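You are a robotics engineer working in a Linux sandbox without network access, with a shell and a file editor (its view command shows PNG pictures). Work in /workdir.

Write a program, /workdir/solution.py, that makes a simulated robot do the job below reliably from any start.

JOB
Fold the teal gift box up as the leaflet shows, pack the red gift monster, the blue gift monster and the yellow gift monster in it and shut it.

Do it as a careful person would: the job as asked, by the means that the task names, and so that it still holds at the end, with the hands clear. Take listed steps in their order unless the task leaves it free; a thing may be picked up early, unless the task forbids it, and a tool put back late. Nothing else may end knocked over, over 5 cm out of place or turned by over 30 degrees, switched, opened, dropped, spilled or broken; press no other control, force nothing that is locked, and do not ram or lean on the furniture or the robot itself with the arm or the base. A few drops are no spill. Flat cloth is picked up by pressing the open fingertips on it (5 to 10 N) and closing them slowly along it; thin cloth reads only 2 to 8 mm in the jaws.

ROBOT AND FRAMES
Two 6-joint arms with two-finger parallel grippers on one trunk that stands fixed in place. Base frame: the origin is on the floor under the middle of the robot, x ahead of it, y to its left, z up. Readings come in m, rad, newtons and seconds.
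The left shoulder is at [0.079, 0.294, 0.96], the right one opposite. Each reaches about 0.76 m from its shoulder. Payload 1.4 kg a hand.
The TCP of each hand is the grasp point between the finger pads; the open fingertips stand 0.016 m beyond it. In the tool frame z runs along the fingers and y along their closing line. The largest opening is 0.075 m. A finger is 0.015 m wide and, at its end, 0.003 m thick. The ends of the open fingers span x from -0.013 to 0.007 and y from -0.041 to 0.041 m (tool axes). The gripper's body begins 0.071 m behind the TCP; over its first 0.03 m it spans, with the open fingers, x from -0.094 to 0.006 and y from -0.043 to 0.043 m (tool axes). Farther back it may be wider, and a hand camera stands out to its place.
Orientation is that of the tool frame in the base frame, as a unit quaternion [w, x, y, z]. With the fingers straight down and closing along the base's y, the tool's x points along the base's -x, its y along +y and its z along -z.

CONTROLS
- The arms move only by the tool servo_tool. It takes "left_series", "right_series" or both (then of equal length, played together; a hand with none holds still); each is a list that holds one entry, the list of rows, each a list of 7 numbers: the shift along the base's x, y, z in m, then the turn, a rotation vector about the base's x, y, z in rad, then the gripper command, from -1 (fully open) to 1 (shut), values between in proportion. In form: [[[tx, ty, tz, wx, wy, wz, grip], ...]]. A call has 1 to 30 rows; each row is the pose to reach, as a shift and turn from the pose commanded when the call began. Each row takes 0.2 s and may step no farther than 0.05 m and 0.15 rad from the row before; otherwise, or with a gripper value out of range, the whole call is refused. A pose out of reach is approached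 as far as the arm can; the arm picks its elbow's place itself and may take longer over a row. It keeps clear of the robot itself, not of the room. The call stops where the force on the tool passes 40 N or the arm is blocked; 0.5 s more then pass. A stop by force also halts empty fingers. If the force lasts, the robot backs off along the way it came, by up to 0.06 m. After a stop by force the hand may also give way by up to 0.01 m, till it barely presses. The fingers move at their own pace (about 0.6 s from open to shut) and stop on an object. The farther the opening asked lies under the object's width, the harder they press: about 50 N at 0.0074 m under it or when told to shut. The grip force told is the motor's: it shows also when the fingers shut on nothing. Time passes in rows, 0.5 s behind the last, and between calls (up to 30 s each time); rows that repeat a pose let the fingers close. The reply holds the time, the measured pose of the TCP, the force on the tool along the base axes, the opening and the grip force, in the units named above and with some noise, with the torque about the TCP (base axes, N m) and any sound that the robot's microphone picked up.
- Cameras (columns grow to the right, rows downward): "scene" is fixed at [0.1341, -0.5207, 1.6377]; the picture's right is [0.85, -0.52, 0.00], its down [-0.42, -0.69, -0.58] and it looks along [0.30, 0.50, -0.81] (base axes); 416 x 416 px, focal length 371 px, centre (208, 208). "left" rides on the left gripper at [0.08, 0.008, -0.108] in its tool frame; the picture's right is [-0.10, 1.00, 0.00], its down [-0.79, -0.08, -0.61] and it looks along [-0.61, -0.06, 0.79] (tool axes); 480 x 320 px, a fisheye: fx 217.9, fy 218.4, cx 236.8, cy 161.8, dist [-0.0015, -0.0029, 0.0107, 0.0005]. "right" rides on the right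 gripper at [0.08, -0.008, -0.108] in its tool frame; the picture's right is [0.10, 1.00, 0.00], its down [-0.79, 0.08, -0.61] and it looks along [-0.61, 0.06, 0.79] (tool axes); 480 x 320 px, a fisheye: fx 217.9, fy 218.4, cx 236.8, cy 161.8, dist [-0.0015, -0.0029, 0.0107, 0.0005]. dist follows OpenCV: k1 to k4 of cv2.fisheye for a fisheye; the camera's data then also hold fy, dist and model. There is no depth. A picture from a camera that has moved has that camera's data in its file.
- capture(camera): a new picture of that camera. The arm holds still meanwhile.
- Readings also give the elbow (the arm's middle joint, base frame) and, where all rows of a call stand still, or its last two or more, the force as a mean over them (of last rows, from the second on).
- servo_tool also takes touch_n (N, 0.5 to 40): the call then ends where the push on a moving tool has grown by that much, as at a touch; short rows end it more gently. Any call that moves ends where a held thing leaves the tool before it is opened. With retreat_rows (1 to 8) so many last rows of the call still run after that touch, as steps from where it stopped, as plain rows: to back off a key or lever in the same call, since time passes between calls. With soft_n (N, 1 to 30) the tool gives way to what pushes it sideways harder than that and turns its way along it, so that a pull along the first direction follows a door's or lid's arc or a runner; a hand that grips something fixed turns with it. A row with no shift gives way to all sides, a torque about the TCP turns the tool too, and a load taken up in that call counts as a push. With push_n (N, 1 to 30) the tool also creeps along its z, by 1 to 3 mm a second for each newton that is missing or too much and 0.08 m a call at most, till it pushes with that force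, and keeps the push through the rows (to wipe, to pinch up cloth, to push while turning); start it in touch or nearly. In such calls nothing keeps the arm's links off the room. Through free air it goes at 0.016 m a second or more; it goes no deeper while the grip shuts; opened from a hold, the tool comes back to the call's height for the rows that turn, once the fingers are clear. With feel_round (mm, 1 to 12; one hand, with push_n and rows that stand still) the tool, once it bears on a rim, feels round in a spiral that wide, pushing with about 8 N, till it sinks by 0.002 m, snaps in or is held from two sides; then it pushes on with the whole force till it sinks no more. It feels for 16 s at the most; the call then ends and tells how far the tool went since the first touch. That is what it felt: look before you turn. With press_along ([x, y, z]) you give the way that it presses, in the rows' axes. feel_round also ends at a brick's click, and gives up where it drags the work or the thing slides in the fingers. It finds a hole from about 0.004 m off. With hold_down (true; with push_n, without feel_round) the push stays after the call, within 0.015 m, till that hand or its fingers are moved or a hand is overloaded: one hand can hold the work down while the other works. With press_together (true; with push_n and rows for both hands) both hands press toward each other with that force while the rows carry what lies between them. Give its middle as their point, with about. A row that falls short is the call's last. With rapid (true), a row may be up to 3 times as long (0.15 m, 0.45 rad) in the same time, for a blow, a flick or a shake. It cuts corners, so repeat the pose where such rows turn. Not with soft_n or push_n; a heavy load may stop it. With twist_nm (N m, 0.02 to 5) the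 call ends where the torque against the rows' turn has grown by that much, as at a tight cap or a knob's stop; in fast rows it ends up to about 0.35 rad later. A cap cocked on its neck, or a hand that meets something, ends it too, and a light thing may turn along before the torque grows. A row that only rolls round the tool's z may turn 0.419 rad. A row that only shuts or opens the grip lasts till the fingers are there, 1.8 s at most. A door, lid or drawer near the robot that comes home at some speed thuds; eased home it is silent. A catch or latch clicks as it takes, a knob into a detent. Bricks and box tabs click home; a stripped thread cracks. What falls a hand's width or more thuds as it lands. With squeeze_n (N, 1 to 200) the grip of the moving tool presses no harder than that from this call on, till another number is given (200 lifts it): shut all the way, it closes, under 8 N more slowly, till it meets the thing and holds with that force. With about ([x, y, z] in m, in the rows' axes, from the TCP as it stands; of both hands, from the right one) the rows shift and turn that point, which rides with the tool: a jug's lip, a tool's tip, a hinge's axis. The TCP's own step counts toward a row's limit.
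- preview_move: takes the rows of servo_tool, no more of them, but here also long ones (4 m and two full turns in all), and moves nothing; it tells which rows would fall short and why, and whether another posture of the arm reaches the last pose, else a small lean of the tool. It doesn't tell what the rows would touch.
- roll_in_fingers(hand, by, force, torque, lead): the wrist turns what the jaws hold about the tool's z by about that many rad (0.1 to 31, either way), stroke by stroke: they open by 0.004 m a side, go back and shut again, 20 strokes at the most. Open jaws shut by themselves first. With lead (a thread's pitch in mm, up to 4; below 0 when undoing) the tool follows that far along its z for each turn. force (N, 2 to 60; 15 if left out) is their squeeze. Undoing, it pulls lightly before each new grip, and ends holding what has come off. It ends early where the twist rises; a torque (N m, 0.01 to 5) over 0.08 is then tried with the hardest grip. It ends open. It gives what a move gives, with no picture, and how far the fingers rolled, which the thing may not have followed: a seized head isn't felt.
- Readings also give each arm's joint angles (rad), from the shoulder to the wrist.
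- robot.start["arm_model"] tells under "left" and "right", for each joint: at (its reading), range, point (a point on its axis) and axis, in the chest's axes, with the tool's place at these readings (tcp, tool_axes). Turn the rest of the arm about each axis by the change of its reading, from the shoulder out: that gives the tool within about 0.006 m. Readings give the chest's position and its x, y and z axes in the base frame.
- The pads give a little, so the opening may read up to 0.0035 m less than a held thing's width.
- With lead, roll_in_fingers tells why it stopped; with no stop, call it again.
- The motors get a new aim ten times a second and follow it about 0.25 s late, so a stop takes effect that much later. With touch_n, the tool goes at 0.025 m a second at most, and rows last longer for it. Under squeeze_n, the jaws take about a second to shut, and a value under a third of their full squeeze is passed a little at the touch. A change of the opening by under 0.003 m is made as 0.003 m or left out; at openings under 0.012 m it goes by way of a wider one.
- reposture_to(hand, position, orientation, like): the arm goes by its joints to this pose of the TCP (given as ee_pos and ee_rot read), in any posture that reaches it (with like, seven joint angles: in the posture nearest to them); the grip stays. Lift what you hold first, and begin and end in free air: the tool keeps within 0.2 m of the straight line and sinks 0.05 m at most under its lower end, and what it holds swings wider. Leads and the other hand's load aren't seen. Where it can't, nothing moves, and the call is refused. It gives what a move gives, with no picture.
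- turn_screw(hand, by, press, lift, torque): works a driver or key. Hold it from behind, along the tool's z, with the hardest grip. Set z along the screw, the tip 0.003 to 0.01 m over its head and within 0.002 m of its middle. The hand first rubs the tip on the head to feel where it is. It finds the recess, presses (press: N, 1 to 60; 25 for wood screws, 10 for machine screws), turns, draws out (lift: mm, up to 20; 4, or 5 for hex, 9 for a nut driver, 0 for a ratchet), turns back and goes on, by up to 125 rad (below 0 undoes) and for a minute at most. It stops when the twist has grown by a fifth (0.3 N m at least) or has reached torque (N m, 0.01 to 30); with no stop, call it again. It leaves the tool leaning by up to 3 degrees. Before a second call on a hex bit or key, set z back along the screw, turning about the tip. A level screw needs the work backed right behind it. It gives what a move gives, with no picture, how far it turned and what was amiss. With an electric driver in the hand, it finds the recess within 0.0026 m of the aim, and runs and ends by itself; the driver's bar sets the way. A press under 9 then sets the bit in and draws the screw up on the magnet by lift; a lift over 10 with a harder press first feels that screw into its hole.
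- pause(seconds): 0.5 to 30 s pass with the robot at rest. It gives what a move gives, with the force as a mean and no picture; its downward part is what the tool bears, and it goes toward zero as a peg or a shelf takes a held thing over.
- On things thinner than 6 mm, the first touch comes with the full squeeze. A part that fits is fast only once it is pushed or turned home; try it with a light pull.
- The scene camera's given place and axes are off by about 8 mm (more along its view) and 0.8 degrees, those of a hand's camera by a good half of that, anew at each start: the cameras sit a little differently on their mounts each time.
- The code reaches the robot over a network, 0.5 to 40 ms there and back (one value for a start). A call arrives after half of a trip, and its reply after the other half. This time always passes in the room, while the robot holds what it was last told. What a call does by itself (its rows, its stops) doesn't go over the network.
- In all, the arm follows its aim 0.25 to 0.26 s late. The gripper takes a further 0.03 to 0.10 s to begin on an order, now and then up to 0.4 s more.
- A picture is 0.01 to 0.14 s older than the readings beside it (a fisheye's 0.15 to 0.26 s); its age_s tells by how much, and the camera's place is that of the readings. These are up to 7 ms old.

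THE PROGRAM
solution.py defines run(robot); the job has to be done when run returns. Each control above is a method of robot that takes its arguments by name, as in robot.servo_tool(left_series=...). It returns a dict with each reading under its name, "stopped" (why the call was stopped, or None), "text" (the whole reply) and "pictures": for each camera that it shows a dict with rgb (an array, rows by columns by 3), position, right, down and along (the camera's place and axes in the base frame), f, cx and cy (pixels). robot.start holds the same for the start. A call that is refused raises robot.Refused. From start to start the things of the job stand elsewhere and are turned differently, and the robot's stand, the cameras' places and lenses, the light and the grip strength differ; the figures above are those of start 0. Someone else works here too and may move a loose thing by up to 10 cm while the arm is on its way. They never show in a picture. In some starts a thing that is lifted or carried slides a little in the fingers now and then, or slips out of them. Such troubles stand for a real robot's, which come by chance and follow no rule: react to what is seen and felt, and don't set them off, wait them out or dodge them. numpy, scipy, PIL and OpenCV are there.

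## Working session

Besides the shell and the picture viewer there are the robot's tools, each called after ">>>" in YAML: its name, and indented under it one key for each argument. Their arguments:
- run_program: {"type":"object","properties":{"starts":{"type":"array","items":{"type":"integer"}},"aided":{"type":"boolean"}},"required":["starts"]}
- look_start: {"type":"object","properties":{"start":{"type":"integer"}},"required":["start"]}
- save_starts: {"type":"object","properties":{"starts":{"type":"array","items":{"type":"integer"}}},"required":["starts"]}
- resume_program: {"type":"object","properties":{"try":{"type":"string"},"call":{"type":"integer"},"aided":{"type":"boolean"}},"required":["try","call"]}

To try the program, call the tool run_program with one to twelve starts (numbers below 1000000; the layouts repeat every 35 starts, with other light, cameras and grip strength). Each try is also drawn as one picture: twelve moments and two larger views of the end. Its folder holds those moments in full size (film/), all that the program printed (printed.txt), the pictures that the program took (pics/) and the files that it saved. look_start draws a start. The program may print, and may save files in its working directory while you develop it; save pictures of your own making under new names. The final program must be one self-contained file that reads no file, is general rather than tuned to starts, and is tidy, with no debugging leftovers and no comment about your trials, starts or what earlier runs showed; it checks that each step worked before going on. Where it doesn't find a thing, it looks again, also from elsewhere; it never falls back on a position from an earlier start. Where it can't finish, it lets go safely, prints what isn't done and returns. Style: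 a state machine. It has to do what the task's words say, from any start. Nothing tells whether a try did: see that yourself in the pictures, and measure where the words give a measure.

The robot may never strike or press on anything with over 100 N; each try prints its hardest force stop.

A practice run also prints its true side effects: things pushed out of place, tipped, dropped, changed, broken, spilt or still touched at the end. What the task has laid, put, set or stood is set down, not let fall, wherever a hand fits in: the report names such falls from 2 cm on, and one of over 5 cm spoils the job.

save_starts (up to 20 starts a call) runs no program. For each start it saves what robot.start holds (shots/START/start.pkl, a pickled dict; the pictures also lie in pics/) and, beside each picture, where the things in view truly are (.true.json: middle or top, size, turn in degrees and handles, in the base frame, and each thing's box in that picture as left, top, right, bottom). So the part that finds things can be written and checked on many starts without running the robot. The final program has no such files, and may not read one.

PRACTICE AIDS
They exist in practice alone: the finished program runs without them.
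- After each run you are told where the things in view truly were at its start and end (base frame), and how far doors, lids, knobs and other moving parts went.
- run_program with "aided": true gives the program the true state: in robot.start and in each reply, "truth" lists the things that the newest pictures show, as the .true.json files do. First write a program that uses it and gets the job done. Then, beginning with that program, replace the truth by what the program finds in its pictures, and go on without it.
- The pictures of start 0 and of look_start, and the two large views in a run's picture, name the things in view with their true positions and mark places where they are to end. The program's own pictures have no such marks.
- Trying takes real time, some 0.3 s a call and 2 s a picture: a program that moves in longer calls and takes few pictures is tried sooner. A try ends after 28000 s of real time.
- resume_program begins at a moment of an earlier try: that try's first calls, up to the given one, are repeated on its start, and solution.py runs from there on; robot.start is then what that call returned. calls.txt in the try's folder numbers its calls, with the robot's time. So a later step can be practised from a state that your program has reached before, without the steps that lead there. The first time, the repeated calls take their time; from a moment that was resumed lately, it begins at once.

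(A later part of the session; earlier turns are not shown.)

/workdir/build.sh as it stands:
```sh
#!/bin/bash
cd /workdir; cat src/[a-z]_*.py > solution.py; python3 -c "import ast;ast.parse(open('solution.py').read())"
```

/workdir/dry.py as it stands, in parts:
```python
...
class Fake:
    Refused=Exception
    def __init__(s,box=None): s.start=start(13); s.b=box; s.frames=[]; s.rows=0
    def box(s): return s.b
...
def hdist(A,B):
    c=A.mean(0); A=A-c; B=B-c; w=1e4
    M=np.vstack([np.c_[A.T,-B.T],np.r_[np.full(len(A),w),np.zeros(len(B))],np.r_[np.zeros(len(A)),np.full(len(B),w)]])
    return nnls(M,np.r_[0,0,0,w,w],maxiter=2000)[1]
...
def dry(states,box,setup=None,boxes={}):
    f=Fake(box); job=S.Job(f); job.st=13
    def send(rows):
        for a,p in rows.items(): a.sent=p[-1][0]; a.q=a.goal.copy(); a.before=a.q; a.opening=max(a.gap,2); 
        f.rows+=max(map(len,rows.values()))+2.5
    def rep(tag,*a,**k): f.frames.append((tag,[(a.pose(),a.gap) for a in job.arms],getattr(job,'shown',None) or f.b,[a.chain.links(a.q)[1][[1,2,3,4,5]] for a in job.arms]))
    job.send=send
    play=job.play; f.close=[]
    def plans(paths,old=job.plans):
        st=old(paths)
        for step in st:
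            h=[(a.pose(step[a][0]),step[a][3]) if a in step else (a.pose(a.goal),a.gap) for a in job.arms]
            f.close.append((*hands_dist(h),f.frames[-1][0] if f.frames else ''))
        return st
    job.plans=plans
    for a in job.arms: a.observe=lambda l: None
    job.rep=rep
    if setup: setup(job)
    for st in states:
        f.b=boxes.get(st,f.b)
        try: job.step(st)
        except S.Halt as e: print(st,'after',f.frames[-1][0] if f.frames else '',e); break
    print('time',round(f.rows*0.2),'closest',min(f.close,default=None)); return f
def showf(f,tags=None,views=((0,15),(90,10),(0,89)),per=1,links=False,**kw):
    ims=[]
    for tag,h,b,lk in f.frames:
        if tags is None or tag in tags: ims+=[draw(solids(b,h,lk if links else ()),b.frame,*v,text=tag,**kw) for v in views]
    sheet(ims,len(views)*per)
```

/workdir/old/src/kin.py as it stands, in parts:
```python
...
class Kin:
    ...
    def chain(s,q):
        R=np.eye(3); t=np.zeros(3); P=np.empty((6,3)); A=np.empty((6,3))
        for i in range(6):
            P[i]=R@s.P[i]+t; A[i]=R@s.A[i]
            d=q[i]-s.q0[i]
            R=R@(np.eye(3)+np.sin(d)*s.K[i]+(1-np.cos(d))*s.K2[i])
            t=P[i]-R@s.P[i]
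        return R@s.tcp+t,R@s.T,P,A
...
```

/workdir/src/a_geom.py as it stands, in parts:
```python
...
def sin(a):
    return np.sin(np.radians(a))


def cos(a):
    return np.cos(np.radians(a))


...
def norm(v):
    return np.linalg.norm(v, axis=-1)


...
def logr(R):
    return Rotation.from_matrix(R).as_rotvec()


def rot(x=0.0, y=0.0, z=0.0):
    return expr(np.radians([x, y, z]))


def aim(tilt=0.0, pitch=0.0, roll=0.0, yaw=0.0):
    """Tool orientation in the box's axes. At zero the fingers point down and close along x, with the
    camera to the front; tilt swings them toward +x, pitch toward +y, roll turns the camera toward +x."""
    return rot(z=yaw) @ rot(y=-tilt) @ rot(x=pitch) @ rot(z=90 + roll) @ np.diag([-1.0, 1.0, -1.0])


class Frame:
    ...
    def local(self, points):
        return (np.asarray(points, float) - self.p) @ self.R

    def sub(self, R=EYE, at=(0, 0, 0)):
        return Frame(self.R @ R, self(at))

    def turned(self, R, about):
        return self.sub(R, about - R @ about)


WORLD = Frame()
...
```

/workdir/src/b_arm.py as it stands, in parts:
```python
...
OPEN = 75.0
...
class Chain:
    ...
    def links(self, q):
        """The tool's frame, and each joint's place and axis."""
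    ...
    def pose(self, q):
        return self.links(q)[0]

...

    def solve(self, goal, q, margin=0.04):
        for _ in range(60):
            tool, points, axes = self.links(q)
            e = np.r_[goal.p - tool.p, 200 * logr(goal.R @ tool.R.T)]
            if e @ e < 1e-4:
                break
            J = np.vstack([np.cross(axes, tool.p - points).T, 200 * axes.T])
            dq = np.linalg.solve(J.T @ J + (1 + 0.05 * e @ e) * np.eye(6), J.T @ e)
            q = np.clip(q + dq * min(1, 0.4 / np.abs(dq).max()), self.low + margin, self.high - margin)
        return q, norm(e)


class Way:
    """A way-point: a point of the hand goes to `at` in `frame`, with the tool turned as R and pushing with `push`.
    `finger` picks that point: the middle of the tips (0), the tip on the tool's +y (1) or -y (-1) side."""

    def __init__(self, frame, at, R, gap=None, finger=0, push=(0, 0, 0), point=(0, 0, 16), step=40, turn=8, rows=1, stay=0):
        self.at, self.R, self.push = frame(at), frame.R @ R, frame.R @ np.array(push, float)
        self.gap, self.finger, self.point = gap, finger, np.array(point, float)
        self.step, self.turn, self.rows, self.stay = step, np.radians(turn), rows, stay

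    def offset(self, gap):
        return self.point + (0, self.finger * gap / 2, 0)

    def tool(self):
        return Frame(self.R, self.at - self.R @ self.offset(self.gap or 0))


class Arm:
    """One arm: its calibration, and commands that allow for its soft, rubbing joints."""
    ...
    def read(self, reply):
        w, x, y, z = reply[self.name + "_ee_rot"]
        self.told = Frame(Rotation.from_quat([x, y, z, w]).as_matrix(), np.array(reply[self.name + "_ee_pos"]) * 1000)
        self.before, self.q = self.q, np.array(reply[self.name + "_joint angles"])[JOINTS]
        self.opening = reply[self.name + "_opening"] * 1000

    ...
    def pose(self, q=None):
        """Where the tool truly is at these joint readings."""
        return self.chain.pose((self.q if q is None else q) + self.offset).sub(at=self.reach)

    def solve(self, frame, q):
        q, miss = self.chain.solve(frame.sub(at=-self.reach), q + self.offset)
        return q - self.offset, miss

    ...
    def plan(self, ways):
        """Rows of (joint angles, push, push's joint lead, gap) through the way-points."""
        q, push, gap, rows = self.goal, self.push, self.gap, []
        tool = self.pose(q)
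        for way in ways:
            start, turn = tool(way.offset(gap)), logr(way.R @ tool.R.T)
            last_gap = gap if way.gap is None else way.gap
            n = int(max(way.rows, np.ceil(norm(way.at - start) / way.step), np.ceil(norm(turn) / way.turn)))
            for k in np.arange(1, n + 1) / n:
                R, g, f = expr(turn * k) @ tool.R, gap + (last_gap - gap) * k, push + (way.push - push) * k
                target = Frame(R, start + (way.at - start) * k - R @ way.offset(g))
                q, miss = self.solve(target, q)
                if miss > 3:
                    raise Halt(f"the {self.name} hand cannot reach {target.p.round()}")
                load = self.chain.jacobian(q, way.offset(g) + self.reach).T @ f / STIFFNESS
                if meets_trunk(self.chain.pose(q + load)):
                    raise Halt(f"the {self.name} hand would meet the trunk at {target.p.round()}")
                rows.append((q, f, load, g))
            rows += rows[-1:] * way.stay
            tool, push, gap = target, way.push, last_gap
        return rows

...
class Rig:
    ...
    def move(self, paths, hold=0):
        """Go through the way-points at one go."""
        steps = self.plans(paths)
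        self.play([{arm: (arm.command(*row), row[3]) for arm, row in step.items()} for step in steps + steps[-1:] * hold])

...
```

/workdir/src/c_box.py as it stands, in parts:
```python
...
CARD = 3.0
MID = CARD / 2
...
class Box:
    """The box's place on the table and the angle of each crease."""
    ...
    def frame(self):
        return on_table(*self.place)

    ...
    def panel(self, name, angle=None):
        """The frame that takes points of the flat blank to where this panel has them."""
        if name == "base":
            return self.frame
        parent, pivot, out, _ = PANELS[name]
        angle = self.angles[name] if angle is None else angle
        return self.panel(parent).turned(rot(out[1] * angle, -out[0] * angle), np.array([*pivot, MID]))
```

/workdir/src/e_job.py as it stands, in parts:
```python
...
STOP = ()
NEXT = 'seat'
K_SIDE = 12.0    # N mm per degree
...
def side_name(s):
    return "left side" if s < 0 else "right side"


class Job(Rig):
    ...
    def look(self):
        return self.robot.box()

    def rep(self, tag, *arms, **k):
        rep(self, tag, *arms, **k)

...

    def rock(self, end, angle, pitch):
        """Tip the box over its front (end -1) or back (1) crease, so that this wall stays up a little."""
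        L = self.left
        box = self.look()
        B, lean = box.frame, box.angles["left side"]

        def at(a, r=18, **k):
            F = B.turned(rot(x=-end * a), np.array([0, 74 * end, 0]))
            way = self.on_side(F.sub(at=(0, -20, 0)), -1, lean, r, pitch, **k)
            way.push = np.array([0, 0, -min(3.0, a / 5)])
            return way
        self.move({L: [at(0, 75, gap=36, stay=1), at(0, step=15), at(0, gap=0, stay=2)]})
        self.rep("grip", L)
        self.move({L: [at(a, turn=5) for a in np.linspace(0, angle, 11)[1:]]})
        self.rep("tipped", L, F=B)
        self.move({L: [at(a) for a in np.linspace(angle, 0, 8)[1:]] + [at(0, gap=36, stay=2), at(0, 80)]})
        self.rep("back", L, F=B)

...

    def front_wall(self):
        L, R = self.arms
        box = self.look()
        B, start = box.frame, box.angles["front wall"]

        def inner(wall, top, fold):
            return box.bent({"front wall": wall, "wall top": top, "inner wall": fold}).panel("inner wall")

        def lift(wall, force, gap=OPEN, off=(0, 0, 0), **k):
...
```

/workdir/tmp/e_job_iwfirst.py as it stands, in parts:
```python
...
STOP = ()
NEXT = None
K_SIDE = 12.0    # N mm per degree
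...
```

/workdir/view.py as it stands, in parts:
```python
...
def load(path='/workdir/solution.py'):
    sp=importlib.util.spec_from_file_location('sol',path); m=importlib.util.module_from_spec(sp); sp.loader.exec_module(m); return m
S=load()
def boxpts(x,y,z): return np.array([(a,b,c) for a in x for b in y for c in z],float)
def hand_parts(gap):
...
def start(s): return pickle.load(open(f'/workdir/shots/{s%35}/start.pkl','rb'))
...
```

```bash
cd /workdir && cat > tmp/reach.py <<'E'
import sys; sys.path.insert(0,'/workdir')
from view import *
st=start(13); L,R=[S.Arm(n,st) for n in ('left','right')]
def ok(arm,way,margin=0.1):
    best=1e9
    for q0 in (arm.q,arm.q+[0,0.6,0,-0.5,0,0]):
        q,miss=arm.chain.solve(way.tool(),q0,margin); best=min(best,miss)
    return best<1.5
def low(way):
    return min(way.tool()(p)[:,2].min() for p in hand_parts(way.gap or 0)[4:])-740
if __name__=='__main__':
  print(L.chain.low,L.chain.high, np.linalg.norm(np.diff(L.chain.points,axis=0),axis=1), np.linalg.norm(L.chain.tool.p-L.chain.points[-1]))
  for x,y,yaw in ((410,140,-85),(430,140,-85),(410,220,-85),(430,220,-85),(410,180,-95),(410,220,-100)):
    for phi in (17,35):
      b=S.Box(x,y,yaw,{'back wall':phi}); F=b.panel('lid'); out=[]
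      for arm in (L,R):
        s=arm.side; good=[]
        for skew in range(-10,61,5):
            ws=[S.Way(F,(s*(84.5+17*S.cos(a)),200,1.5+17*S.sin(a)),S.aim(-s*(90-a),skew),30) for a in (26,45,70,100)]
            if all(ok(arm,w) for w in ws): good.append((skew,round(min(map(low,ws)))))
        out.append(good[:1]+good[-1:])
      print(x,y,yaw,phi,out)
E
python3 tmp/reach.py
```

```text
[-2.583 -1.536  0.035 -1.536  0.035 -2.059] [3.019 2.059 3.054 1.536 3.107 2.059] [ 45.503 264.038 252.258  83.843  53.034] 138.16750703403451
410 140 -85 17 [[(5, 39), (45, -8)], [(35, 5), (60, -25)]]
410 140 -85 35 [[(-10, 72), (30, 5)], [(15, 28), (40, -11)]]
430 140 -85 17 [[(10, 36), (50, -14)], [(40, -2), (60, -25)]]
430 140 -85 35 [[(-5, 63), (30, 5)], [(20, 20), (45, -19)]]
410 220 -85 17 [[(15, 31), (50, -14)], [(60, -25), (60, -25)]]
410 220 -85 35 [[(0, 54), (30, 5)], [(35, -3), (50, -25)]]
430 220 -85 17 [[(15, 31), (50, -14)], []]
430 220 -85 35 [[(5, 45), (35, -3)], [(40, -11), (60, -36)]]
410 180 -95 17 [[(15, 31), (55, -19)], [(45, -8), (60, -25)]]
410 180 -95 35 [[(5, 45), (35, -3)], [(25, 12), (35, -3)]]
410 220 -100 17 [[(25, 18), (55, -19)], [(55, -19), (60, -25)]]
410 220 -100 35 [[(20, 20), (35, -3)], [(35, -3), (35, -3)]]
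```

```bash
cd /workdir && cat > tmp/t2.py <<'E'
from reach import *
for x,y,yaw in ((410,140,-85),(420,157,-90),(400,60,-90),(420,60,-90),(420,157,-100)):
    print(x,y,yaw)
    for name,poses in dict(
       grip=[(30,35,20,55),(38,60,20,30),(45,100,20,-10)],
       air=[(30,50,30,60),(30,100,30,60),(30,172,30,70)],
       table=[(0,90,30,48),(0,172,30,48)],
       table30=[(0,90,30,30),(0,172,30,30)],
       ).items():
      out=[]
      for arm in (L,R):
        s=arm.side; good=[]
        for skew in range(-20,61,5):
            ws=[S.Way(S.Box(x,y,yaw,{'back wall':phi}).panel('lid'),(s*(84.5+r*S.cos(a)),195,1.5+r*S.sin(a)),S.aim(-s*t,skew),30) for phi,a,r,t in poses]
            if all(ok(arm,w) for w in ws): good.append((skew,round(min(map(low,ws)))))
        out.append(good[:1]+good[-1:])
      print('   ',name,out)
E
cd tmp && python3 t2.py
```

```text
410 140 -85
    grip [[(-10, 88), (35, 7)], [(0, 70), (50, -17)]]
    air [[(-5, 46), (30, -4)], [(5, 30), (45, -24)]]
    table [[(10, 29), (60, -24)], [(25, 23), (60, -24)]]
    table30 [[(10, 56), (60, -24)], [(35, 33), (60, -24)]]
420 157 -90
    grip [[(0, 70), (35, 7)], [(5, 60), (50, -17)]]
    air [[(5, 30), (30, -4)], [(0, 38), (45, -24)]]
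    table [[(20, 26), (60, -24)], [(25, 23), (60, -24)]]
    table30 [[(15, 55), (60, -24)], [(35, 33), (60, -24)]]
400 60 -90
    grip [[(-10, 88), (40, -1)], [(-15, 91), (40, -1)]]
    air [[(-5, 46), (30, -4)], [(-10, 53), (35, -11)]]
    table [[(10, 29), (60, -24)], [(10, 29), (60, -24)]]
    table30 [[(10, 56), (60, -24)], [(15, 55), (60, -24)]]
420 60 -90
    grip [[(-10, 88), (40, -1)], [(-10, 88), (40, -1)]]
    air [[(-5, 46), (30, -4)], [(-5, 46), (35, -11)]]
    table [[(15, 27), (60, -24)], [(15, 27), (60, -24)]]
    table30 [[(15, 55), (60, -24)], [(20, 52), (60, -24)]]
420 157 -100
    grip [[(10, 51), (35, 7)], [(10, 51), (45, -9)]]
    air [[(10, 23), (35, -11)], [(-15, 61), (40, -18)]]
    table [[(25, 23), (60, -24)], [(10, 29), (60, -24)]]
    table30 [[(25, 49), (60, -24)], [(20, 52), (60, -24)]]
```

```bash
cd /workdir && python3 - <<'E'
s=open('src/e_job.py').read()
a=s.index("    def rock(self"); b=s.index("    def front_wall(self")
s=s[:a]+'''    def rock(self, end, angle, grip):
        """Tip the box over its front (end -1) or back (1) crease, so that this wall stays up a little."""
        L = self.left
        B = self.look().frame

        def at(a, back=0, **k):
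            F = B.turned(rot(x=-end * a), np.array([0, 74 * end, 0]))
            way = Way(F, grip((0, 0, 16 - back)), grip.R, **k)
            way.push = np.array([0, 0, -min(3.0, a / 5)])
            return way
        self.move({L: [at(0, 65, gap=36, stay=1), at(0, step=15), at(0, gap=0, stay=2)]})
        self.rep("grip", L)
        self.move({L: [at(a, turn=5) for a in np.linspace(0, angle, 11)[1:]]})
        self.rep("tipped", L, F=B)
        self.move({L: [at(a) for a in np.linspace(angle, 0, 8)[1:]] + [at(0, gap=36, stay=2), at(0, 70)]})
        self.rep("back", L, F=B)

    def tip_forward(self):
        self.rock(-1, 54, Way(WORLD, (-55, 71, 22), aim(0, 0, -90)).tool())
        return "front_wall"

    def tip_back(self):
        self.rock(1, 66, Way(WORLD, (-89.5, 10, 25), aim(0, 56)).tool())
        return "wings"

    def wings(self):
        box = self.look()
        start = box.angles["back wall"]

        def grip(arm, wall, angle, r=22, **k):
            s = arm.side
            return Way(box.bent({"back wall": wall}).panel("lid"), (s * (84.5 + r * cos(angle)), 200, MID + r * sin(angle)),
                       aim(-s * (90 - angle), 12), **k)

        def press(arm, wall, angle, tilt, force, r=24, **k):
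            s, name = arm.side, side_name(arm.side)[:-4] + "lid wing"
            bent = box.bent({"back wall": wall, name: angle})
            F, G = bent.panel("lid"), bent.panel(name)
            return Way(F, F.local(G((s * (84.5 + r), 200, 0))), aim(-s * tilt, np.interp(wall, (0, 45), (32, 12))), 30, -s,
                       force * G.R[:, 2] @ F.R, **k)
        self.move({a: [grip(a, start, 35, 90, gap=OPEN, stay=2), grip(a, start, 35, step=15, stay=1)] for a in self.arms})
        self.rep("around", *self.arms)
        self.move({a: grip(a, start, 35, gap=0, rows=5) for a in self.arms}, hold=2)
        self.rep("grip", *self.arms)
        self.move({a: [grip(a, start + (45 - start) * k, 35 + 62 * k) for k in np.linspace(0.1, 1, 10)] for a in self.arms})
        self.rep("up", *self.arms)
        self.move({a: [press(a, 45, 97, -5, 5, rows=3), press(a, 42, 100, 20, 5), press(a, 25, 102, 38, 5, step=10), press(a, 0, 105, 45, 5, step=10)] for a in self.arms})
        self.rep("down", *self.arms)
        self.move({a: [press(a, 0, x, 45, 6) for x in (120, 135, 150, 165)] for a in self.arms})
        self.rep("swept", *self.arms)
        self.move({a: press(a, 0, 172, 45, 14, rows=3) for a in self.arms}, hold=1)
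        self.rep("pressed", *self.arms)
        self.move({a: [press(a, w, x, 45, (x - 90) / 14) for w, x in ((0, 170), (0, 150), (0, 130), (5, 110), (15, 92))] + [press(a, 20, 45, 45, 0, 75)] for a in self.arms})
        self.rep("off", *self.arms)
        return None

'''+s[b:]
s=s.replace("NEXT = 'seat'","NEXT = 'tip_back'")
open('src/e_job.py','w').write(s)
E
sh build.sh; cat > tmp/t.py <<'E'
import sys; sys.path.insert(0,'/workdir')
from dry import *
T={'left side':89,'right side':89,'left front ear':90,'right front ear':90,'left back ear':91,'right back ear':91,'front wall':90,'wall top':83,'inner wall':97}
for x,y in ((400,60),(420,157),(409,144)):
    b=S.Box(x,y,-83,T)
    f=dry(['tip_back','wings'],b,boxes={'wings':b.bent({'back wall':28})})
showf(f,['grip','around','up','pressed'],views=((0,15),(90,10)),per=2,scale=0.7,size=(330,260),centre=(0,80,80))
E
python3 tmp/t.py
```

```text
tip_back after  the left hand would meet the trunk at [323. 130. 834.]
time 0 closest None
wings after down the right hand cannot reach [619. 108. 783.]
time 26 closest (25, 4, 4, 'up')
tip_back after  the left hand would meet the trunk at [331. 202. 834.]
time 0 closest NoneTraceback (most recent call last):
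  File "/workdir/tmp/t.py", line 7, in <module>
    showf(f,['grip','around','up','pressed'],views=((0,15),(90,10)),per=2,scale=0.7,size=(330,260),centre=(0,80,80))
    ~~~~~^^^^^^^^^^^^^^^^^^^^^^^^^^^^^^^^^^^^^^^^^^^^^^^^^^^^^^^^^^^^^^^^^^^^^^^^^^^^^^^^^^^^^^^^^^^^^^^^^^^^^^^^^^^
  File "/workdir/dry.py", line 45, in showf
    sheet(ims,len(views)*per)
    ~~~~~^^^^^^^^^^^^^^^^^^^^
  File "/workdir/view.py", line 47, in sheet
    cv2.imwrite(path,np.vstack([np.hstack(ims[i:i+n]) for i in range(0,len(ims),n)])[...,::-1])
                     ~~~~~~~~~^^^^^^^^^^^^^^^^^^^^^^^^^^^^^^^^^^^^^^^^^^^^^^^^^^^^^^
    return _nx.concatenate(arrs, 0, dtype=dtype, casting=casting)
           ~~~~~~~~~~~~~~~^^^^^^^^^^^^^^^^^^^^^^^^^^^^^^^^^^^^^^^
ValueError: need at least one array to concatenate
```

```bash
cd /workdir && sed -i 's/way = Way(F, grip((0, 0, 16 - back)), grip.R, \*\*k)/way = Way(F, grip((0, 0, 16)) + (0, 0, back), grip.R, **k)/; s/np.interp(wall, (0, 45), (32, 12))/np.interp(wall, (0, 45), (27 + 7 * s, 12))/' src/e_job.py && sh build.sh && python3 tmp/t.py
```

```text
time 30 closest (25, 4, 4, 'up')
wings after swept the right hand cannot reach [617. 121. 766.]
time 27 closest (25, 4, 4, 'up')
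time 31 closest (25, 4, 4, 'up')
```

View /workdir/tmp/a.png

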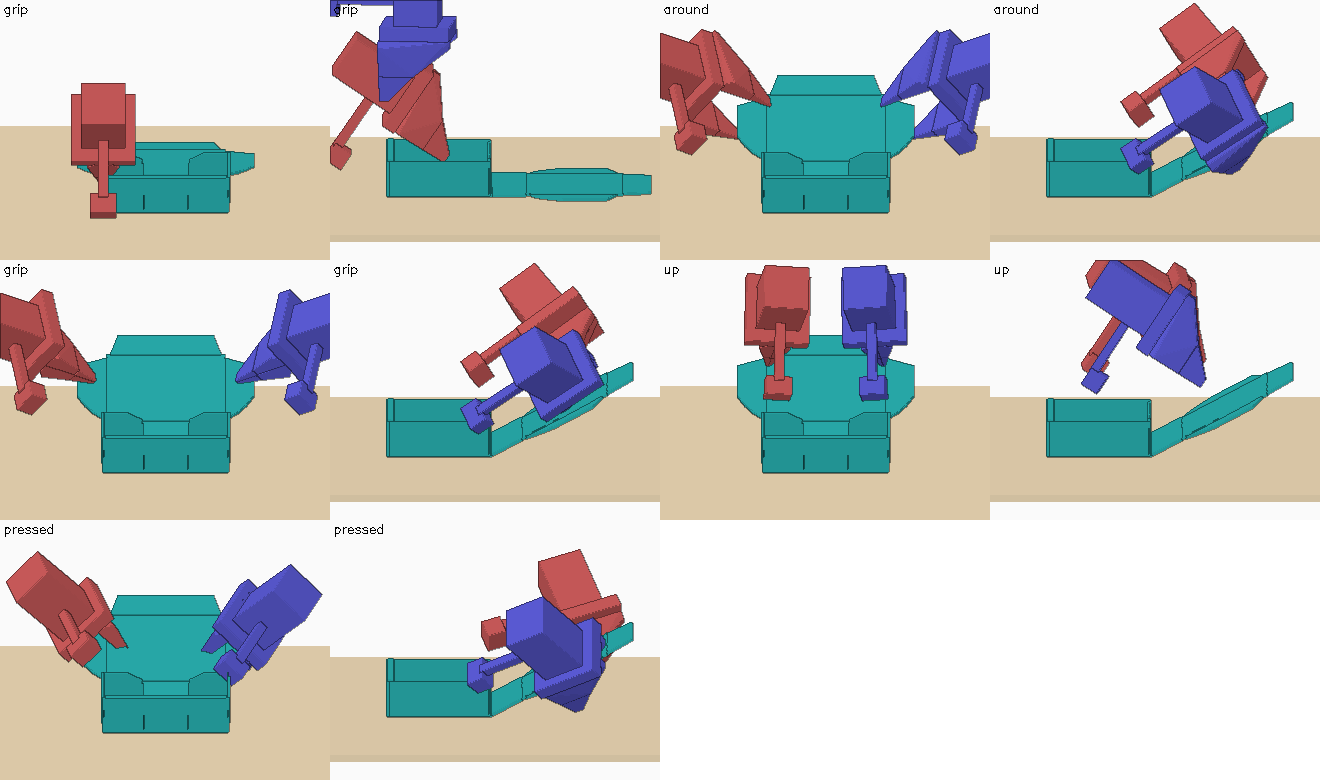

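```bash
cd /workdir && python3 - <<'E'
s=open('dry.py').read()
s=s.replace("            f.close.append(","            tray=f.b.frame(boxpts((-91,91),(-76,73),(0,53))); tag=f.frames[-1][0] if f.frames else ''\n            for a,(F,g) in zip(job.arms,h):\n                for i,p in list(enumerate(hand_parts(g)))[4:]: f.tray.append((round(hdist(F(p),tray)),a.name,i,tag)); f.table.append((round(F(p)[:,2].min()-740),a.name,i,tag))\n            f.close.append(")
s=s.replace("f.close=[]","f.close=[]; f.tray=[]; f.table=[]")
s=s.replace("min(f.close,default=None))","min(f.close,default=None),'tray',min(f.tray,default=None),'table',min(f.table,default=None))")
open('dry.py','w').write(s)
s=open('src/e_job.py').read()
s=s.replace("aim(-s * tilt, np.interp(wall, (0, 45), (27 + 7 * s, 12)))","aim(-s * tilt, np.interp(wall, (0, 45), (27 + 7 * s, 12)), -s * 0.6 * max(tilt, 0))")
open('src/e_job.py','w').write(s)
E
sh build.sh; python3 tmp/t.py
```

```text
time 31 closest (25, 4, 4, 'up') tray (16, 'left', 4, '') table (11, 'left', 6, '')
time 31 closest (25, 4, 4, 'up') tray (16, 'left', 4, '') table (11, 'left', 6, '')
time 32 closest (25, 4, 4, 'up') tray (16, 'left', 4, '') table (11, 'left', 6, '')
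```

>>> resume_program:
  try: "049_start13"
  call: 84
  aided: true

```text
start 13: the program ran to its end; ended at 211 s after 6 calls; force stops 0; side effects: gift pack right dust is still touched; gift pack left dust is still touched; picture: runs/050_start13/film.png
truly, at the start (base frame, m): teal gift box middle [0.441, 0.059, 0.741], turned -70.0 degrees; gift monster middle [0.573, -0.158, 0.76], turned -166.0 degrees; teal gift box inside top [0.442, 0.059, 0.743], turned -70.0 degrees; gift monster middle [0.593, -0.237, 0.759], turned -166.0 degrees; gift monster middle [0.613, -0.314, 0.76], turned -166.0 degrees; teal gift box inner wall middle [0.296, 0.005, 0.741], turned to -0.0 degrees (shut 90.0, open 0.0); teal gift box wall top middle [0.322, 0.015, 0.741], turned to -0.0 degrees (shut 90.0, open 0.0); teal gift box left front ear middle [0.308, 0.131, 0.741], turned to -0.0 degrees (shut 90.0, open 0.0); teal gift box front wall middle [0.348, 0.025, 0.741], turned to -0.0 degrees (shut 90.0, open 0.0); teal gift box right front ear middle [0.386, -0.082, 0.741], turned to -0.0 degrees (shut 90.0, open 0.0); teal gift box left side middle [0.401, 0.165, 0.741], turned to 0.0 degrees (shut 90.0, open 0.0); teal gift box right side middle [0.48, -0.048, 0.741], turned to 0.0 degrees (shut 90.0, open 0.0); gift tray middle [0.593, -0.236, 0.745], turned -166.0 degrees; teal gift box left back ear middle [0.494, 0.199, 0.741], turned to 0.0 degrees (shut 90.0, open 0.0); teal gift box back wall middle [0.533, 0.093, 0.741], turned to -0.0 degrees (shut 90.0, open 0.0); teal gift box right back ear middle [0.572, -0.014, 0.741], turned to 0.0 degrees (shut 90.0, open 0.0)
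truly, at the end (base frame, m): teal gift box middle [0.393, 0.148, 0.743], turned -85.0 degrees; gift monster middle [0.573, -0.158, 0.76], turned -166.0 degrees; teal gift box inside top [0.394, 0.148, 0.744], turned -85.0 degrees; gift monster middle [0.593, -0.237, 0.759], turned -166.0 degrees; gift monster middle [0.613, -0.314, 0.76], turned -166.0 degrees; teal gift box right lid wing middle [0.552, 0.078, 0.837], turned to 93.5 degrees (shut 90.0, open 0.0); teal gift box left lid wing middle [0.539, 0.244, 0.834], turned to 95.7 degrees (shut 90.0, open 0.0); teal gift box lid middle [0.556, 0.162, 0.82], turned to 4.7 degrees (shut 90.0, open 0.0); teal gift box right back ear middle [0.468, 0.092, 0.769], turned to 90.6 degrees (shut 90.0, open 0.0); teal gift box left back ear middle [0.458, 0.215, 0.766], turned to 90.3 degrees (shut 90.0, open 0.0); teal gift box lid flap middle [0.621, 0.168, 0.88], turned to 0.1 degrees (shut 90.0, open 0.0); teal gift box back wall middle [0.486, 0.155, 0.758], turned to 37.8 degrees (shut 90.0, open 0.0); teal gift box right side middle [0.4, 0.059, 0.769], turned to 88.9 degrees (shut 90.0, open 0.0); teal gift box left side middle [0.385, 0.237, 0.766], turned to 90.5 degrees (shut 90.0, open 0.0); teal gift box wall top middle [0.322, 0.143, 0.792], turned to 82.7 degrees (shut 90.0, open 0.0); teal gift box inner wall middle [0.325, 0.143, 0.769], turned to 96.4 degrees (shut 90.0, open 0.0)
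truly, parts that move: teal gift box inner wall turns from 90 (shut) to 0 (open) degrees: -0 at the start, -0 to 105.3 on the way, 96.4 at the end; teal gift box wall top turns from 90 (shut) to 0 (open) degrees: -0 at the start, -0 to 82.7 on the way, 82.7 at the end; teal gift box left front ear turns from 90 (shut) to 0 (open) degrees: -0 at the start, -0 to 90.8 on the way, 89.6 at the end; teal gift box front wall turns from 90 (shut) to 0 (open) degrees: -0 at the start, -0 to 90.5 on the way, 89.5 at the end; teal gift box right front ear turns from 90 (shut) to 0 (open) degrees: -0 at the start, -0 to 90.8 on the way, 89.6 at the end; teal gift box left side turns from 90 (shut) to 0 (open) degrees: 0 at the start, 0 to 90.5 on the way, 90.5 at the end; teal gift box right side turns from 90 (shut) to 0 (open) degrees: 0 at the start, 0 to 88.9 on the way, 88.9 at the end; teal gift box left back ear turns from 90 (shut) to 0 (open) degrees: 0 at the start, 0 to 91.4 on the way, 90.3 at the end
```

```bash
cd /workdir && cat runs/$(ls runs | tail -1)/out.txt | sed 's/FW=.*IW=[0-9?]* //; s/LS=.*LBE=[0-9?]* //; s/RS=.*RBE=[0-9?]* *//' | tail -20
```

```text
resume (0.0, '/workdir/runs/049_start13/ck_84_183.10.pkl')
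drift [np.float64(0.006000000000000005), np.float64(0.0)]
== tip_back after call 84 t=183.1
 85 grip: L tip(-92 4 23) err(-3 -4 -1) F(0 1 -1) g2.0 | box [409 145 742] -84 t0 
 86 tipped: L tip(-87 77 68) err(2 6 -1) F(-0 -1 -3) g2.0 | box [464 143 808] -83 t63 BW=63 
 87 back: L tip(-87 23 110) err(2 12 14) F(-1 -6 2) g36.0 | box [408 146 741] -84 t0 BW=22 
== wings after call 87 t=196.8
 88 around: L tip(-101 184 55) err(1 -2 -6) F(-0 0 0) g74.9 R tip(103 184 52) err(0 -2 -9) F(0 -0 -0) g74.9 | box [408 146 741] -84 t0 BW=22 
 89 grip: L tip(-104 191 54) err(2 -1 -7) F(-1 -1 0) g2.0 R tip(97 190 50) err(-1 -3 -10) F(0 0 0) g2.6 | box [402 141 742] -84 t0 BW=22 LLW=34 RLW=34
   ODD 90 None {'left hand out of reach, approached as far as the arm can': 'row 11 (row 11: the arm would meet the other arm; short by 0.007 m and 0.035 rad)'}
^^^^^^
  File "solution.py", line 295, in send
    raise Halt(f"the move was cut short ({trouble})")
<run_path>.Halt: the move was cut short (left hand out of reach, approached as far as the arm can)

90 box [393 148 743] -85 t1 BW=38 LID=5 LLW=96 RLW=94
```

```bash
cd /workdir && python3 - <<'E'
import pickle
log=pickle.load(open('runs/050_start13/log.pkl','rb'))
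print(log[-1]['r']['text'])
E
grep -h "ODD" runs/*/out.txt | cut -c1-330 | sed 's/ODD [0-9]*//' | sort | uniq | head -30
```

```text
time: 211.4
left_ee_pos: [0.5364, 0.2391, 0.8508]
left_ee_rot: [0.464, -0.058, 0.882, 0.056]
left_wrist_force: [1.2, 0.9, 0.3]
left_wrist_torque: [-0.06, -0.07, -0.09]
left_opening: 0.002
left_finger_force: 53.1
left_joint angles: [0.225, 0.443, 0.0, 2.128, -0.363, 1.908, 0.187]
left_elbow: [0.1901, 0.2701, 1.1979]
left hand out of reach, approached as far as the arm can: row 11 (row 11: the arm would meet the other arm; short by 0.007 m and 0.035 rad)
right_ee_pos: [0.5467, 0.0853, 0.8516]
right_ee_rot: [0.48, -0.04, 0.875, -0.033]
right_wrist_force: [-3.0, -4.5, 0.5]
right_wrist_torque: [0.13, 0.13, 0.02]
right_opening: 0.0026
right_finger_force: 16.4
right_joint angles: [0.817, 1.014, 0.0, 1.082, 0.234, 2.25, 0.424]
right_elbow: [0.2273, -0.1219, 1.0998]
left joints allow a turn about the tool's z of: [0.0, -1.92]
right joints allow a turn about the tool's z of: [1.571, 0.0]
chest position: [0.0001, -0.0, 0.96]
chest axes: [[1.0, 0.0, 0.0], [0.0, 1.0, 0.0], [0.0, 0.0, 1.0]]
    None {'heard': 'click, click', 'text': 'heard: click, click'}
    None {'left hand out of reach, approached as far as the arm can': "row 20 (row 20: the arm would meet the robot's body; short by 0.004 m and 0.052 rad)"}
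    None {'left hand out of reach, approached as far as the arm can': "row 3 (row 3: the arm would meet the robot's body; short by 0.013 m and 0.0 rad)"}
    None {'left hand out of reach, approached as far as the arm can': 'row 11 (row 11: the arm would meet the other arm; short by 0.007 m and 0.035 rad)'}
    None {'right hand out of reach, approached as far as the arm can': "row 2 (row 2: the arm would meet the robot's body; short by 0.011 m and 0.035 rad)"}
    None {'taken': ''}
    stopped in row 10 (left hand): the arm was blocked; the commanded pose is now the measured one {}
    stopped in row 12 (right hand): the arm was blocked (hand on something outside); the commanded pose is now the measured one {} time: 69.9
    stopped in row 2 (left hand): the force on the tool passed its limit at 40 N (the readings are from after the stop); the commanded pose is now the measured one {}
    stopped in row 4 (left hand): the force on the tool passed its limit at 40 N (the readings are from after the stop); the commanded pose is now the measured one {} time: 70.5
    stopped in row 6 (right hand): the held thing left the tool; the commanded pose is now the measured one {}
None {'left hand out of reach, approached as far as the arm can': 'row 1 (row 1: joint 4 at its end (1 is at the shoulder); short by 0.019 m and 0.017 rad)'}
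None {'left hand out of reach, approached as far as the arm can': 'row 4 (row 4: joint 4 at its end (1 is at the shoulder); short by 0.009 m and 0.017 rad)'}
stopped in row 4 (left hand): the force on the tool passed its limit at 40 N (the readings are from after the stop); the commanded pose is now the measured one {}
stopped in row 4 (right hand): the force on the tool passed its limit at 40 N (the readings are from after the stop); the commanded pose is now the measured one {}
```

```bash
cd /workdir && python3 - <<'E'
s=open('src/e_job.py').read()
s=s.replace("grip(a, start + (45 - start) * k, 35 + 62 * k) for k in np.linspace(0.1, 1, 10)]","grip(a, start + (40 - start) * k, 35 + 45 * k) for k in np.linspace(0.125, 1, 8)]")
s=s.replace("[press(a, 45, 97, -5, 5, rows=3), press(a, 42, 100, 20, 5), press(a, 25, 102, 38, 5, step=10)","[press(a, 40, 82, 12, 5, rows=3), press(a, 38, 90, 25, 5), press(a, 22, 98, 38, 5, step=10)")
s=s.replace("NEXT = 'tip_back'","NEXT = None")
open('src/e_job.py','w').write(s)
E
sh build.sh; python3 tmp/t.py; cat > o.sh <<'E'
#!/bin/sh
cat /workdir/runs/$(ls /workdir/runs | tail -1)/out.txt | sed 's/FW=[89].*IW=[0-9?]* //; s/LS=.*LBE=[0-9?]* //; s/RS=.*RBE=[0-9?]* *//' | tail -${1:-20}
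E
chmod +x o.sh
```

```text
time 30 closest (82, 2, 0, 'pressed') tray (16, 'left', 4, '') table (11, 'left', 6, '')
time 31 closest (82, 2, 0, 'pressed') tray (16, 'left', 4, '') table (11, 'left', 6, '')
time 31 closest (82, 2, 0, 'pressed') tray (16, 'left', 4, '') table (11, 'left', 6, '')
```

>>> resume_program:
  try: "050_start13"
  call: 87
  aided: true

```text
start 13: the program ran to its end; ended at 213 s after 6 calls; force stops 0; side effects: gift pack lid is still touched; gift pack right dust is still touched; gift pack left dust is still touched; picture: runs/051_start13/film.png
truly, at the start (base frame, m): teal gift box middle [0.441, 0.059, 0.741], turned -70.0 degrees; gift monster middle [0.573, -0.158, 0.76], turned -166.0 degrees; teal gift box inside top [0.442, 0.059, 0.743], turned -70.0 degrees; gift monster middle [0.593, -0.237, 0.759], turned -166.0 degrees; gift monster middle [0.613, -0.314, 0.76], turned -166.0 degrees; teal gift box inner wall middle [0.296, 0.005, 0.741], turned to -0.0 degrees (shut 90.0, open 0.0); teal gift box wall top middle [0.322, 0.015, 0.741], turned to -0.0 degrees (shut 90.0, open 0.0); teal gift box left front ear middle [0.308, 0.131, 0.741], turned to -0.0 degrees (shut 90.0, open 0.0); teal gift box front wall middle [0.348, 0.025, 0.741], turned to -0.0 degrees (shut 90.0, open 0.0); teal gift box right front ear middle [0.386, -0.082, 0.741], turned to -0.0 degrees (shut 90.0, open 0.0); teal gift box left side middle [0.401, 0.165, 0.741], turned to 0.0 degrees (shut 90.0, open 0.0); teal gift box right side middle [0.48, -0.048, 0.741], turned to 0.0 degrees (shut 90.0, open 0.0); gift tray middle [0.593, -0.236, 0.745], turned -166.0 degrees; teal gift box left back ear middle [0.494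, 0.199, 0.741], turned to 0.0 degrees (shut 90.0, open 0.0); teal gift box back wall middle [0.533, 0.093, 0.741], turned to -0.0 degrees (shut 90.0, open 0.0); teal gift box right back ear middle [0.572, -0.014, 0.741], turned to 0.0 degrees (shut 90.0, open 0.0)
truly, at the end (base frame, m): teal gift box middle [0.395, 0.167, 0.772], turned -91.0 degrees; gift monster middle [0.573, -0.158, 0.76], turned -166.0 degrees; teal gift box inside top [0.397, 0.167, 0.773], turned -91.0 degrees; gift monster middle [0.593, -0.237, 0.759], turned -166.0 degrees; gift monster middle [0.613, -0.314, 0.76], turned -166.0 degrees; teal gift box left lid wing middle [0.589, 0.258, 0.768], turned to 49.6 degrees (shut 90.0, open 0.0); teal gift box right lid wing middle [0.585, 0.063, 0.777], turned to 37.9 degrees (shut 90.0, open 0.0); teal gift box lid middle [0.584, 0.161, 0.76], turned to -4.0 degrees (shut 90.0, open 0.0); teal gift box lid flap middle [0.673, 0.159, 0.762], turned to 0.1 degrees (shut 90.0, open 0.0); teal gift box left back ear middle [0.47, 0.226, 0.775], turned to 90.3 degrees (shut 90.0, open 0.0); teal gift box back wall middle [0.491, 0.163, 0.756], turned to 19.6 degrees (shut 90.0, open 0.0); teal gift box right back ear middle [0.467, 0.103, 0.783], turned to 90.6 degrees (shut 90.0, open 0.0); teal gift box left side middle [0.403, 0.257, 0.791], turned to 90.5 degrees (shut 90.0, open 0.0); teal gift box right side middle [0.399, 0.079, 0.802], turned to 88.9 degrees (shut 90.0, open 0.0); teal gift box inner wall middle [0.336, 0.171, 0.814], turned to 96.4 degrees (shut 90.0, open 0.0); teal gift box wall top middle [0.338, 0.172, 0.838], turned to 82.7 degrees (shut 90.0, open 0.0)
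truly, parts that move: teal gift box inner wall turns from 90 (shut) to 0 (open) degrees: -0 at the start, -0 to 96.4 on the way, 96.4 at the end; teal gift box wall top turns from 90 (shut) to 0 (open) degrees: -0 at the start, -0 to 82.7 on the way, 82.7 at the end; teal gift box left front ear turns from 90 (shut) to 0 (open) degrees: -0 at the start, -0 to -0 on the way, -0 at the end; teal gift box front wall turns from 90 (shut) to 0 (open) degrees: -0 at the start, -0 to 89.5 on the way, 89.5 at the end; teal gift box right front ear turns from 90 (shut) to 0 (open) degrees: -0 at the start, -0 to -0 on the way, -0 at the end; teal gift box left side turns from 90 (shut) to 0 (open) degrees: 0 at the start, 0 to 90.5 on the way, 90.5 at the end; teal gift box right side turns from 90 (shut) to 0 (open) degrees: 0 at the start, 0 to 88.9 on the way, 88.9 at the end; teal gift box left back ear turns from 90 (shut) to 0 (open) degrees: 0 at the start, 0 to 91.4 on the way, 90.3 at the end
```

```bash
cd /workdir && ./o.sh
```

```text
resume (0.0, '/workdir/runs/050_start13/ck_87_196.80.pkl')
drift [np.float64(0.0), np.float64(0.0)]
== wings after call 87 t=196.8
 88 around: L tip(-101 184 55) err(1 -2 -6) F(-0 0 0) g74.9 R tip(103 184 52) err(0 -2 -9) F(0 -0 -0) g74.9 | box [408 146 741] -84 t0 BW=22 
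 89 grip: L tip(-105 191 54) err(1 -1 -7) F(-1 -1 0) g2.0 R tip(97 190 51) err(-1 -2 -9) F(0 0 0) g2.0 | box [402 141 742] -84 t0 BW=22 LLW=34 RLW=34
 90 up: L tip(-92 167 96) err(-2 -2 -3) F(1 4 -4) g2.0 R tip(88 169 92) err(2 -3 -7) F(2 -5 6) g2.0 | box [394 145 743] -85 t1 BW=34 LID=4 LLW=79 RLW=78
 91 down: L tip(-82 206 19) err(1 -2 -16) F(4 -1 2) g30.4 R tip(55 212 17) err(-5 -20 -19) F(-3 0 0) g30.0 | box [392 171 771] -94 t13 BW=20 LID=-4 LLW=50 RLW=39
 92 swept: L tip(-80 206 9) err(-18 -6 -11) F(6 3 -6) g30.0 R tip(57 214 10) err(11 -11 -11) F(-9 6 -10) g29.7 | box [394 167 771] -92 t14 BW=20 LID=-4 LLW=51 RLW=39
   ODD 93 stopped in row 4 (right hand): the arm was blocked (hand on something outside); the commanded pose is now the measured one {'stops so far': 1, 'stopped in row 4 (right hand)': 'the arm was blocked (hand on something outside); the commanded pose is now the measured one'}
e move was cut short ({trouble})")
<run_path>.Halt: the move was cut short (stopped in row 4 (right hand): the arm was blocked (hand on something outside); the commanded pose is now the measured one)

93 box [395 167 772] -91 t15 BW=20 LID=-4 LLW=50 RLW=38
```

```bash
cd /workdir && python3 - <<'E'
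s=open('src/e_job.py').read()
a=s.index("        def press(arm, wall, angle"); b=s.index("        self.move({a: [grip(a, start, 35, 90")
s=s[:a]+s[b:]
a=s.index("        self.move({a: [grip(a, start + (40 - start)"); b=s.index("    def front_wall(self")
s=s[:a]+'''        self.move({a: [grip(a, start + 10 * k, 35 + 55 * k) for k in np.linspace(0.125, 1, 8)] for a in self.arms})
        self.rep("up", *self.arms)
        self.move({a: [grip(a, start + 10 * k, 45 + 45 * k) for k in (0.75, 0.5, 0.25, 0)] + [grip(a, start, 44, gap=40, stay=2), grip(a, start, 44, 85)] for a in self.arms})
        self.rep("off", *self.arms)
        return "left_wing"

    def press_wing(self, arm, other):
        box = self.look()
        s, name, r = arm.side, side_name(arm.side)[:-4] + "lid wing", 33
        B, start, flat = box.frame, box.angles[name], box.bent({"back wall": 0, "lid": 0})

        def at(angle, r=r, off=0, force=0, **k):
            push = force * np.array([-s * sin(angle), 0, cos(angle)]) - (0, 0, force / 4)
            return Way(B, B.local(flat.panel(name, angle)((s * (84.5 + r), 205, -off))), aim(-s * 48, 27 + 7 * s, -s * 27), 30, -s, push, **k)

        def down(wall, **k):
            return Way(B, B.local(box.bent({"back wall": wall}).panel("lid")((-s * 20, 205, CARD))), aim(s * 30, 28 - 7 * s, s * 20), 0, **k)
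        wall = box.angles["back wall"]
        self.move({other: [down(wall + 25, stay=1), down(wall + 5, step=20), down(wall / 2, step=10), down(0, step=6), down(0, push=(0, 0, -12), rows=3)], arm: at(start, 110, 0)})
        self.rep("held", other, F=B)
        self.move({arm: [at(start, 70, 10), at(start, r, 8)]})
        self.rep("ready", arm, F=B)
        self.move({arm: [at(a, force=min(4.5 + (a - 60) / 50, 0.14 * (a - start))) for a in np.linspace(start, 135, 10)]})
        self.rep("135", arm, F=B)
        self.move({arm: [at(150, force=6.5), at(165, force=7.5), at(174, force=12, rows=3)]}, hold=1)
        self.rep("top", arm, F=B)
        self.move({arm: [at(a, force=max(0, a - 100) / 14) for a in np.linspace(165, 90, 7)] + [at(80, 90, 10)]})
        self.move({other: [down(0, rows=2), down(wall / 2), down(wall + 30)]})
        self.rep("off", arm, F=B)

    def left_wing(self):
        self.press_wing(self.left, self.right)
        return "right_wing"

    def right_wing(self):
        self.press_wing(self.right, self.left)
        return None

'''+s[b:]
open('src/e_job.py','w').write(s)
s=open('dry.py').read()
s=s.replace("tray=f.b.frame(boxpts((-91,91),(-76,73),(0,53)));","tray=f.b.frame.turned(S.rot(x=-f.tip),np.array([0,74,0]))(boxpts((-91,91),(-76,73),(0,53)));")
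s=s.replace("s.rows=0","s.rows=0; s.tip=0").replace("f.b=boxes.get(st,f.b)","f.b=boxes.get(st,f.b); f.tip=22 if st.endswith('_wing') else 0")
open('dry.py','w').write(s)
E
sh build.sh; cat > tmp/t.py <<'E'
import sys; sys.path.insert(0,'/workdir')
from dry import *
T={'left side':89,'right side':89,'left front ear':90,'right front ear':90,'left back ear':91,'right back ear':91,'front wall':90,'wall top':83,'inner wall':97}
for x,y in ((400,60),(420,157),(409,144)):
    b=S.Box(x,y,-83,T|{'back wall':22})
    f=dry(['wings','left_wing','right_wing'],b,boxes={'left_wing':b.bent({'left lid wing':43,'right lid wing':43})})
E
python3 tmp/t.py
```

```text
time 42 closest (56, 2, 0, '135') tray (0, 'right', 6, '135') table (26, 'left', 4, '135')
wings after grip the right hand cannot reach [587.  92. 838.]
time 6 closest (157, 2, 0, '') tray (84, 'left', 6, '') table (53, 'left', 6, '')
left_wing after off the right hand cannot reach [592. 140. 814.]
time 12 closest (79, 4, 4, 'grip') tray (52, 'left', 6, 'grip') table (53, 'left', 6, '')
```

```bash
cd /workdir && python3 - <<'E'
s=open('src/b_arm.py').read()
a=s.index("    def solve(self, goal, q, margin"); b=s.index("class Way")
s=s[:a]+'''    def solve(self, goal, q, point=(0, 0, 0), margin=0.04):
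        """Joint angles that bring this point of the tool to its goal, the tool leaning where it must.
        With them come the distance and the angle (degrees) that are left."""
        low, high, target = self.low + margin, self.high - margin, goal(point)
        for i in range(80):
            tool, points, axes = self.links(q)
            weight = 200 if i < 20 else 25
            e = np.r_[target - tool(point), weight * logr(goal.R @ tool.R.T)]
            J = np.vstack([np.cross(axes, tool(point) - points).T, weight * axes.T])
            pull = J.T @ e
            J = J * ~((q <= low) & (pull < 0) | (q >= high) & (pull > 0))
            dq = np.linalg.solve(J.T @ J + (1 + 0.05 * e @ e + 30 * norm(e[:3])) * np.eye(6), J.T @ e)
            if e @ e < 1e-4 or i > 20 and np.abs(dq).max() < 1e-4:
                break
            q = np.clip(q + dq * min(1, 0.4 / np.abs(dq).max()), low, high)
        return q, norm(e[:3]), np.degrees(norm(e[3:]) / weight)


'''+s[b:]
s=s.replace('''    def solve(self, frame, q):
        q, miss = self.chain.solve(frame.sub(at=-self.reach), q + self.offset)
        return q - self.offset, miss''','''    def solve(self, frame, q, point=(0, 0, 16)):
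        q, miss, lean = self.chain.solve(frame.sub(at=-self.reach), q + self.offset, point + self.reach)
        return q - self.offset, miss, lean''')
s=s.replace('''                q, miss = self.solve(target, q)
                if miss > 3:''','''                q, miss, lean = self.solve(target, q, way.offset(g))
                if miss > 2 or lean > (way.slack if k == 1 else 30):''')
s=s.replace("step=40, turn=8, rows=1, stay=0):","step=40, turn=8, rows=1, stay=0, slack=10):")
s=s.replace("self.step, self.turn, self.rows, self.stay = step, np.radians(turn), rows, stay","self.step, self.turn, self.rows, self.stay, self.slack = step, np.radians(turn), rows, stay, slack")
s=s.replace("            tool, push, gap = target, way.push, last_gap","            tool, push, gap = self.pose(q), way.push, last_gap")
open('src/b_arm.py','w').write(s)
s=open('tmp/reach.py').read()
s=s.replace("q,miss=arm.chain.solve(way.tool(),q0,margin); best=min(best,miss)","q,miss,lean=arm.chain.solve(way.tool(),q0,(0,0,16),margin); best=min(best,miss+lean*3)")
open('tmp/reach.py','w').write(s)
E
sh build.sh; cat > tmp/t2.py <<'E'
from reach import *
from dry import hdist
for arm in (L,R):
  s=arm.side
  for tilt in (48,56):
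    for roll in (0,20,40,60):
      row=[]
      for pitch in (10,20,30,40):
        lean=0; cl=1e9; lo=1e9
        for x,y,yaw in ((420,157,-90),(400,60,-90),(409,144,-84)):
            b=S.Box(x,y,yaw); tray=b.frame.turned(S.rot(x=-22),np.array([0,74,0]))(boxpts((-91,91),(-76,73),(0,53)))
            for a in (40,90,135,174):
                w=S.Way(b.frame,(s*(84.5+33*S.cos(a)),205,3+33*S.sin(a)),S.aim(-s*tilt,pitch,-s*roll),30,-s)
                q,m,l=arm.solve(w.tool(),arm.q); lean=max(lean,l); F=arm.pose(q)
                cl=min(cl,*[hdist(F(p),tray) for p in hand_parts(30)[4:]]); lo=min(lo,*[F(p)[:,2].min()-740 for p in hand_parts(30)[2:]])
        row.append(f'p{pitch}: lean {lean:2.0f} tray {cl:2.0f} low {lo:2.0f}')
      print(arm.name,tilt,roll,' | '.join(row))
E
cd tmp; python3 t2.py
```

```text
left 48 0 p10: lean  8 tray 26 low 27 | p20: lean  0 tray 14 low 27 | p30: lean  0 tray  0 low 26 | p40: lean  0 tray  0 low 23
left 48 20 p10: lean  9 tray 32 low 28 | p20: lean  0 tray 25 low 30 | p30: lean  0 tray  6 low 30 | p40: lean  0 tray  0 low 25
left 48 40 p10: lean  9 tray 60 low  8 | p20: lean  0 tray 54 low 11 | p30: lean  0 tray 36 low 13 | p40: lean  0 tray 19 low 12
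left 48 60 p10: lean  9 tray 65 low -5 | p20: lean  0 tray 59 low -6 | p30: lean  0 tray 42 low -8 | p40: lean  0 tray 27 low -12
left 56 0 p10: lean  9 tray 27 low 28 | p20: lean  0 tray 17 low 26 | p30: lean  0 tray  0 low 22 | p40: lean  0 tray  0 low 17
left 56 20 p10: lean 10 tray 29 low 12 | p20: lean  0 tray 22 low 17 | p30: lean  0 tray  3 low 20 | p40: lean  0 tray  0 low 16
left 56 40 p10: lean 10 tray 55 low -10 | p20: lean  1 tray 49 low -7 | p30: lean  0 tray 33 low -6 | p40: lean  0 tray 19 low -6
left 56 60 p10: lean 10 tray 66 low -24 | p20: lean  0 tray 62 low -24 | p30: lean  0 tray 46 low -25 | p40: lean  0 tray 32 low -29
right 48 0 p10: lean 18 tray  0 low  2 | p20: lean  9 tray  0 low  2 | p30: lean  0 tray  0 low  2 | p40: lean  0 tray  0 low  2
right 48 20 p10: lean 19 tray  6 low  3 | p20: lean  9 tray  6 low  3 | p30: lean  0 tray  6 low  4 | p40: lean  0 tray  0 low  3
right 48 40 p10: lean 18 tray 40 low  1 | p20: lean  8 tray 40 low  2 | p30: lean  0 tray 36 low  3 | p40: lean  0 tray 19 low  3
right 48 60 p10: lean 16 tray 48 low -15 | p20: lean  6 tray 49 low -10 | p30: lean  0 tray 42 low -8 | p40: lean  0 tray 27 low -12
right 56 0 p10: lean 16 tray  2 low  2 | p20: lean  7 tray  0 low  2 | p30: lean  0 tray  0 low  2 | p40: lean  0 tray  0 low  2
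right 56 20 p10: lean 17 tray  6 low  3 | p20: lean  7 tray  6 low  4 | p30: lean  0 tray  3 low  4 | p40: lean  0 tray  0 low  4
right 56 40 p10: lean 16 tray 39 low -12 | p20: lean  6 tray 39 low -8 | p30: lean  0 tray 33 low -6 | p40: lean  0 tray 19 low -6
right 56 60 p10: lean 14 tray 53 low -28 | p20: lean  4 tray 54 low -26 | p30: lean  0 tray 46 low -25 | p40: lean  3 tray 32 low -29
```

```bash
cd /workdir && sed -i 's/aim(-s \* 48, 27 + 7 \* s, -s \* 27), 30, -s, push/aim(-s * 46, 24 + 4 * s, -s * 33), 30, -s, push/; s/aim(s \* 30, 28 - 7 \* s, s \* 20), 0, \*\*k/aim(s * 30, 27 - 8 * s, s * 20), 0, slack=20, **k/' src/e_job.py && sh build.sh && python3 tmp/t.py
```

```text
time 42 closest (57, 2, 0, '135') tray (0, 'right', 6, '135') table (23, 'left', 4, '135')
time 44 closest (58, 2, 0, '135') tray (0, 'right', 6, '135') table (19, 'right', 4, '135')
time 43 closest (58, 2, 0, '135') tray (0, 'right', 6, '135') table (23, 'left', 4, '135')
```

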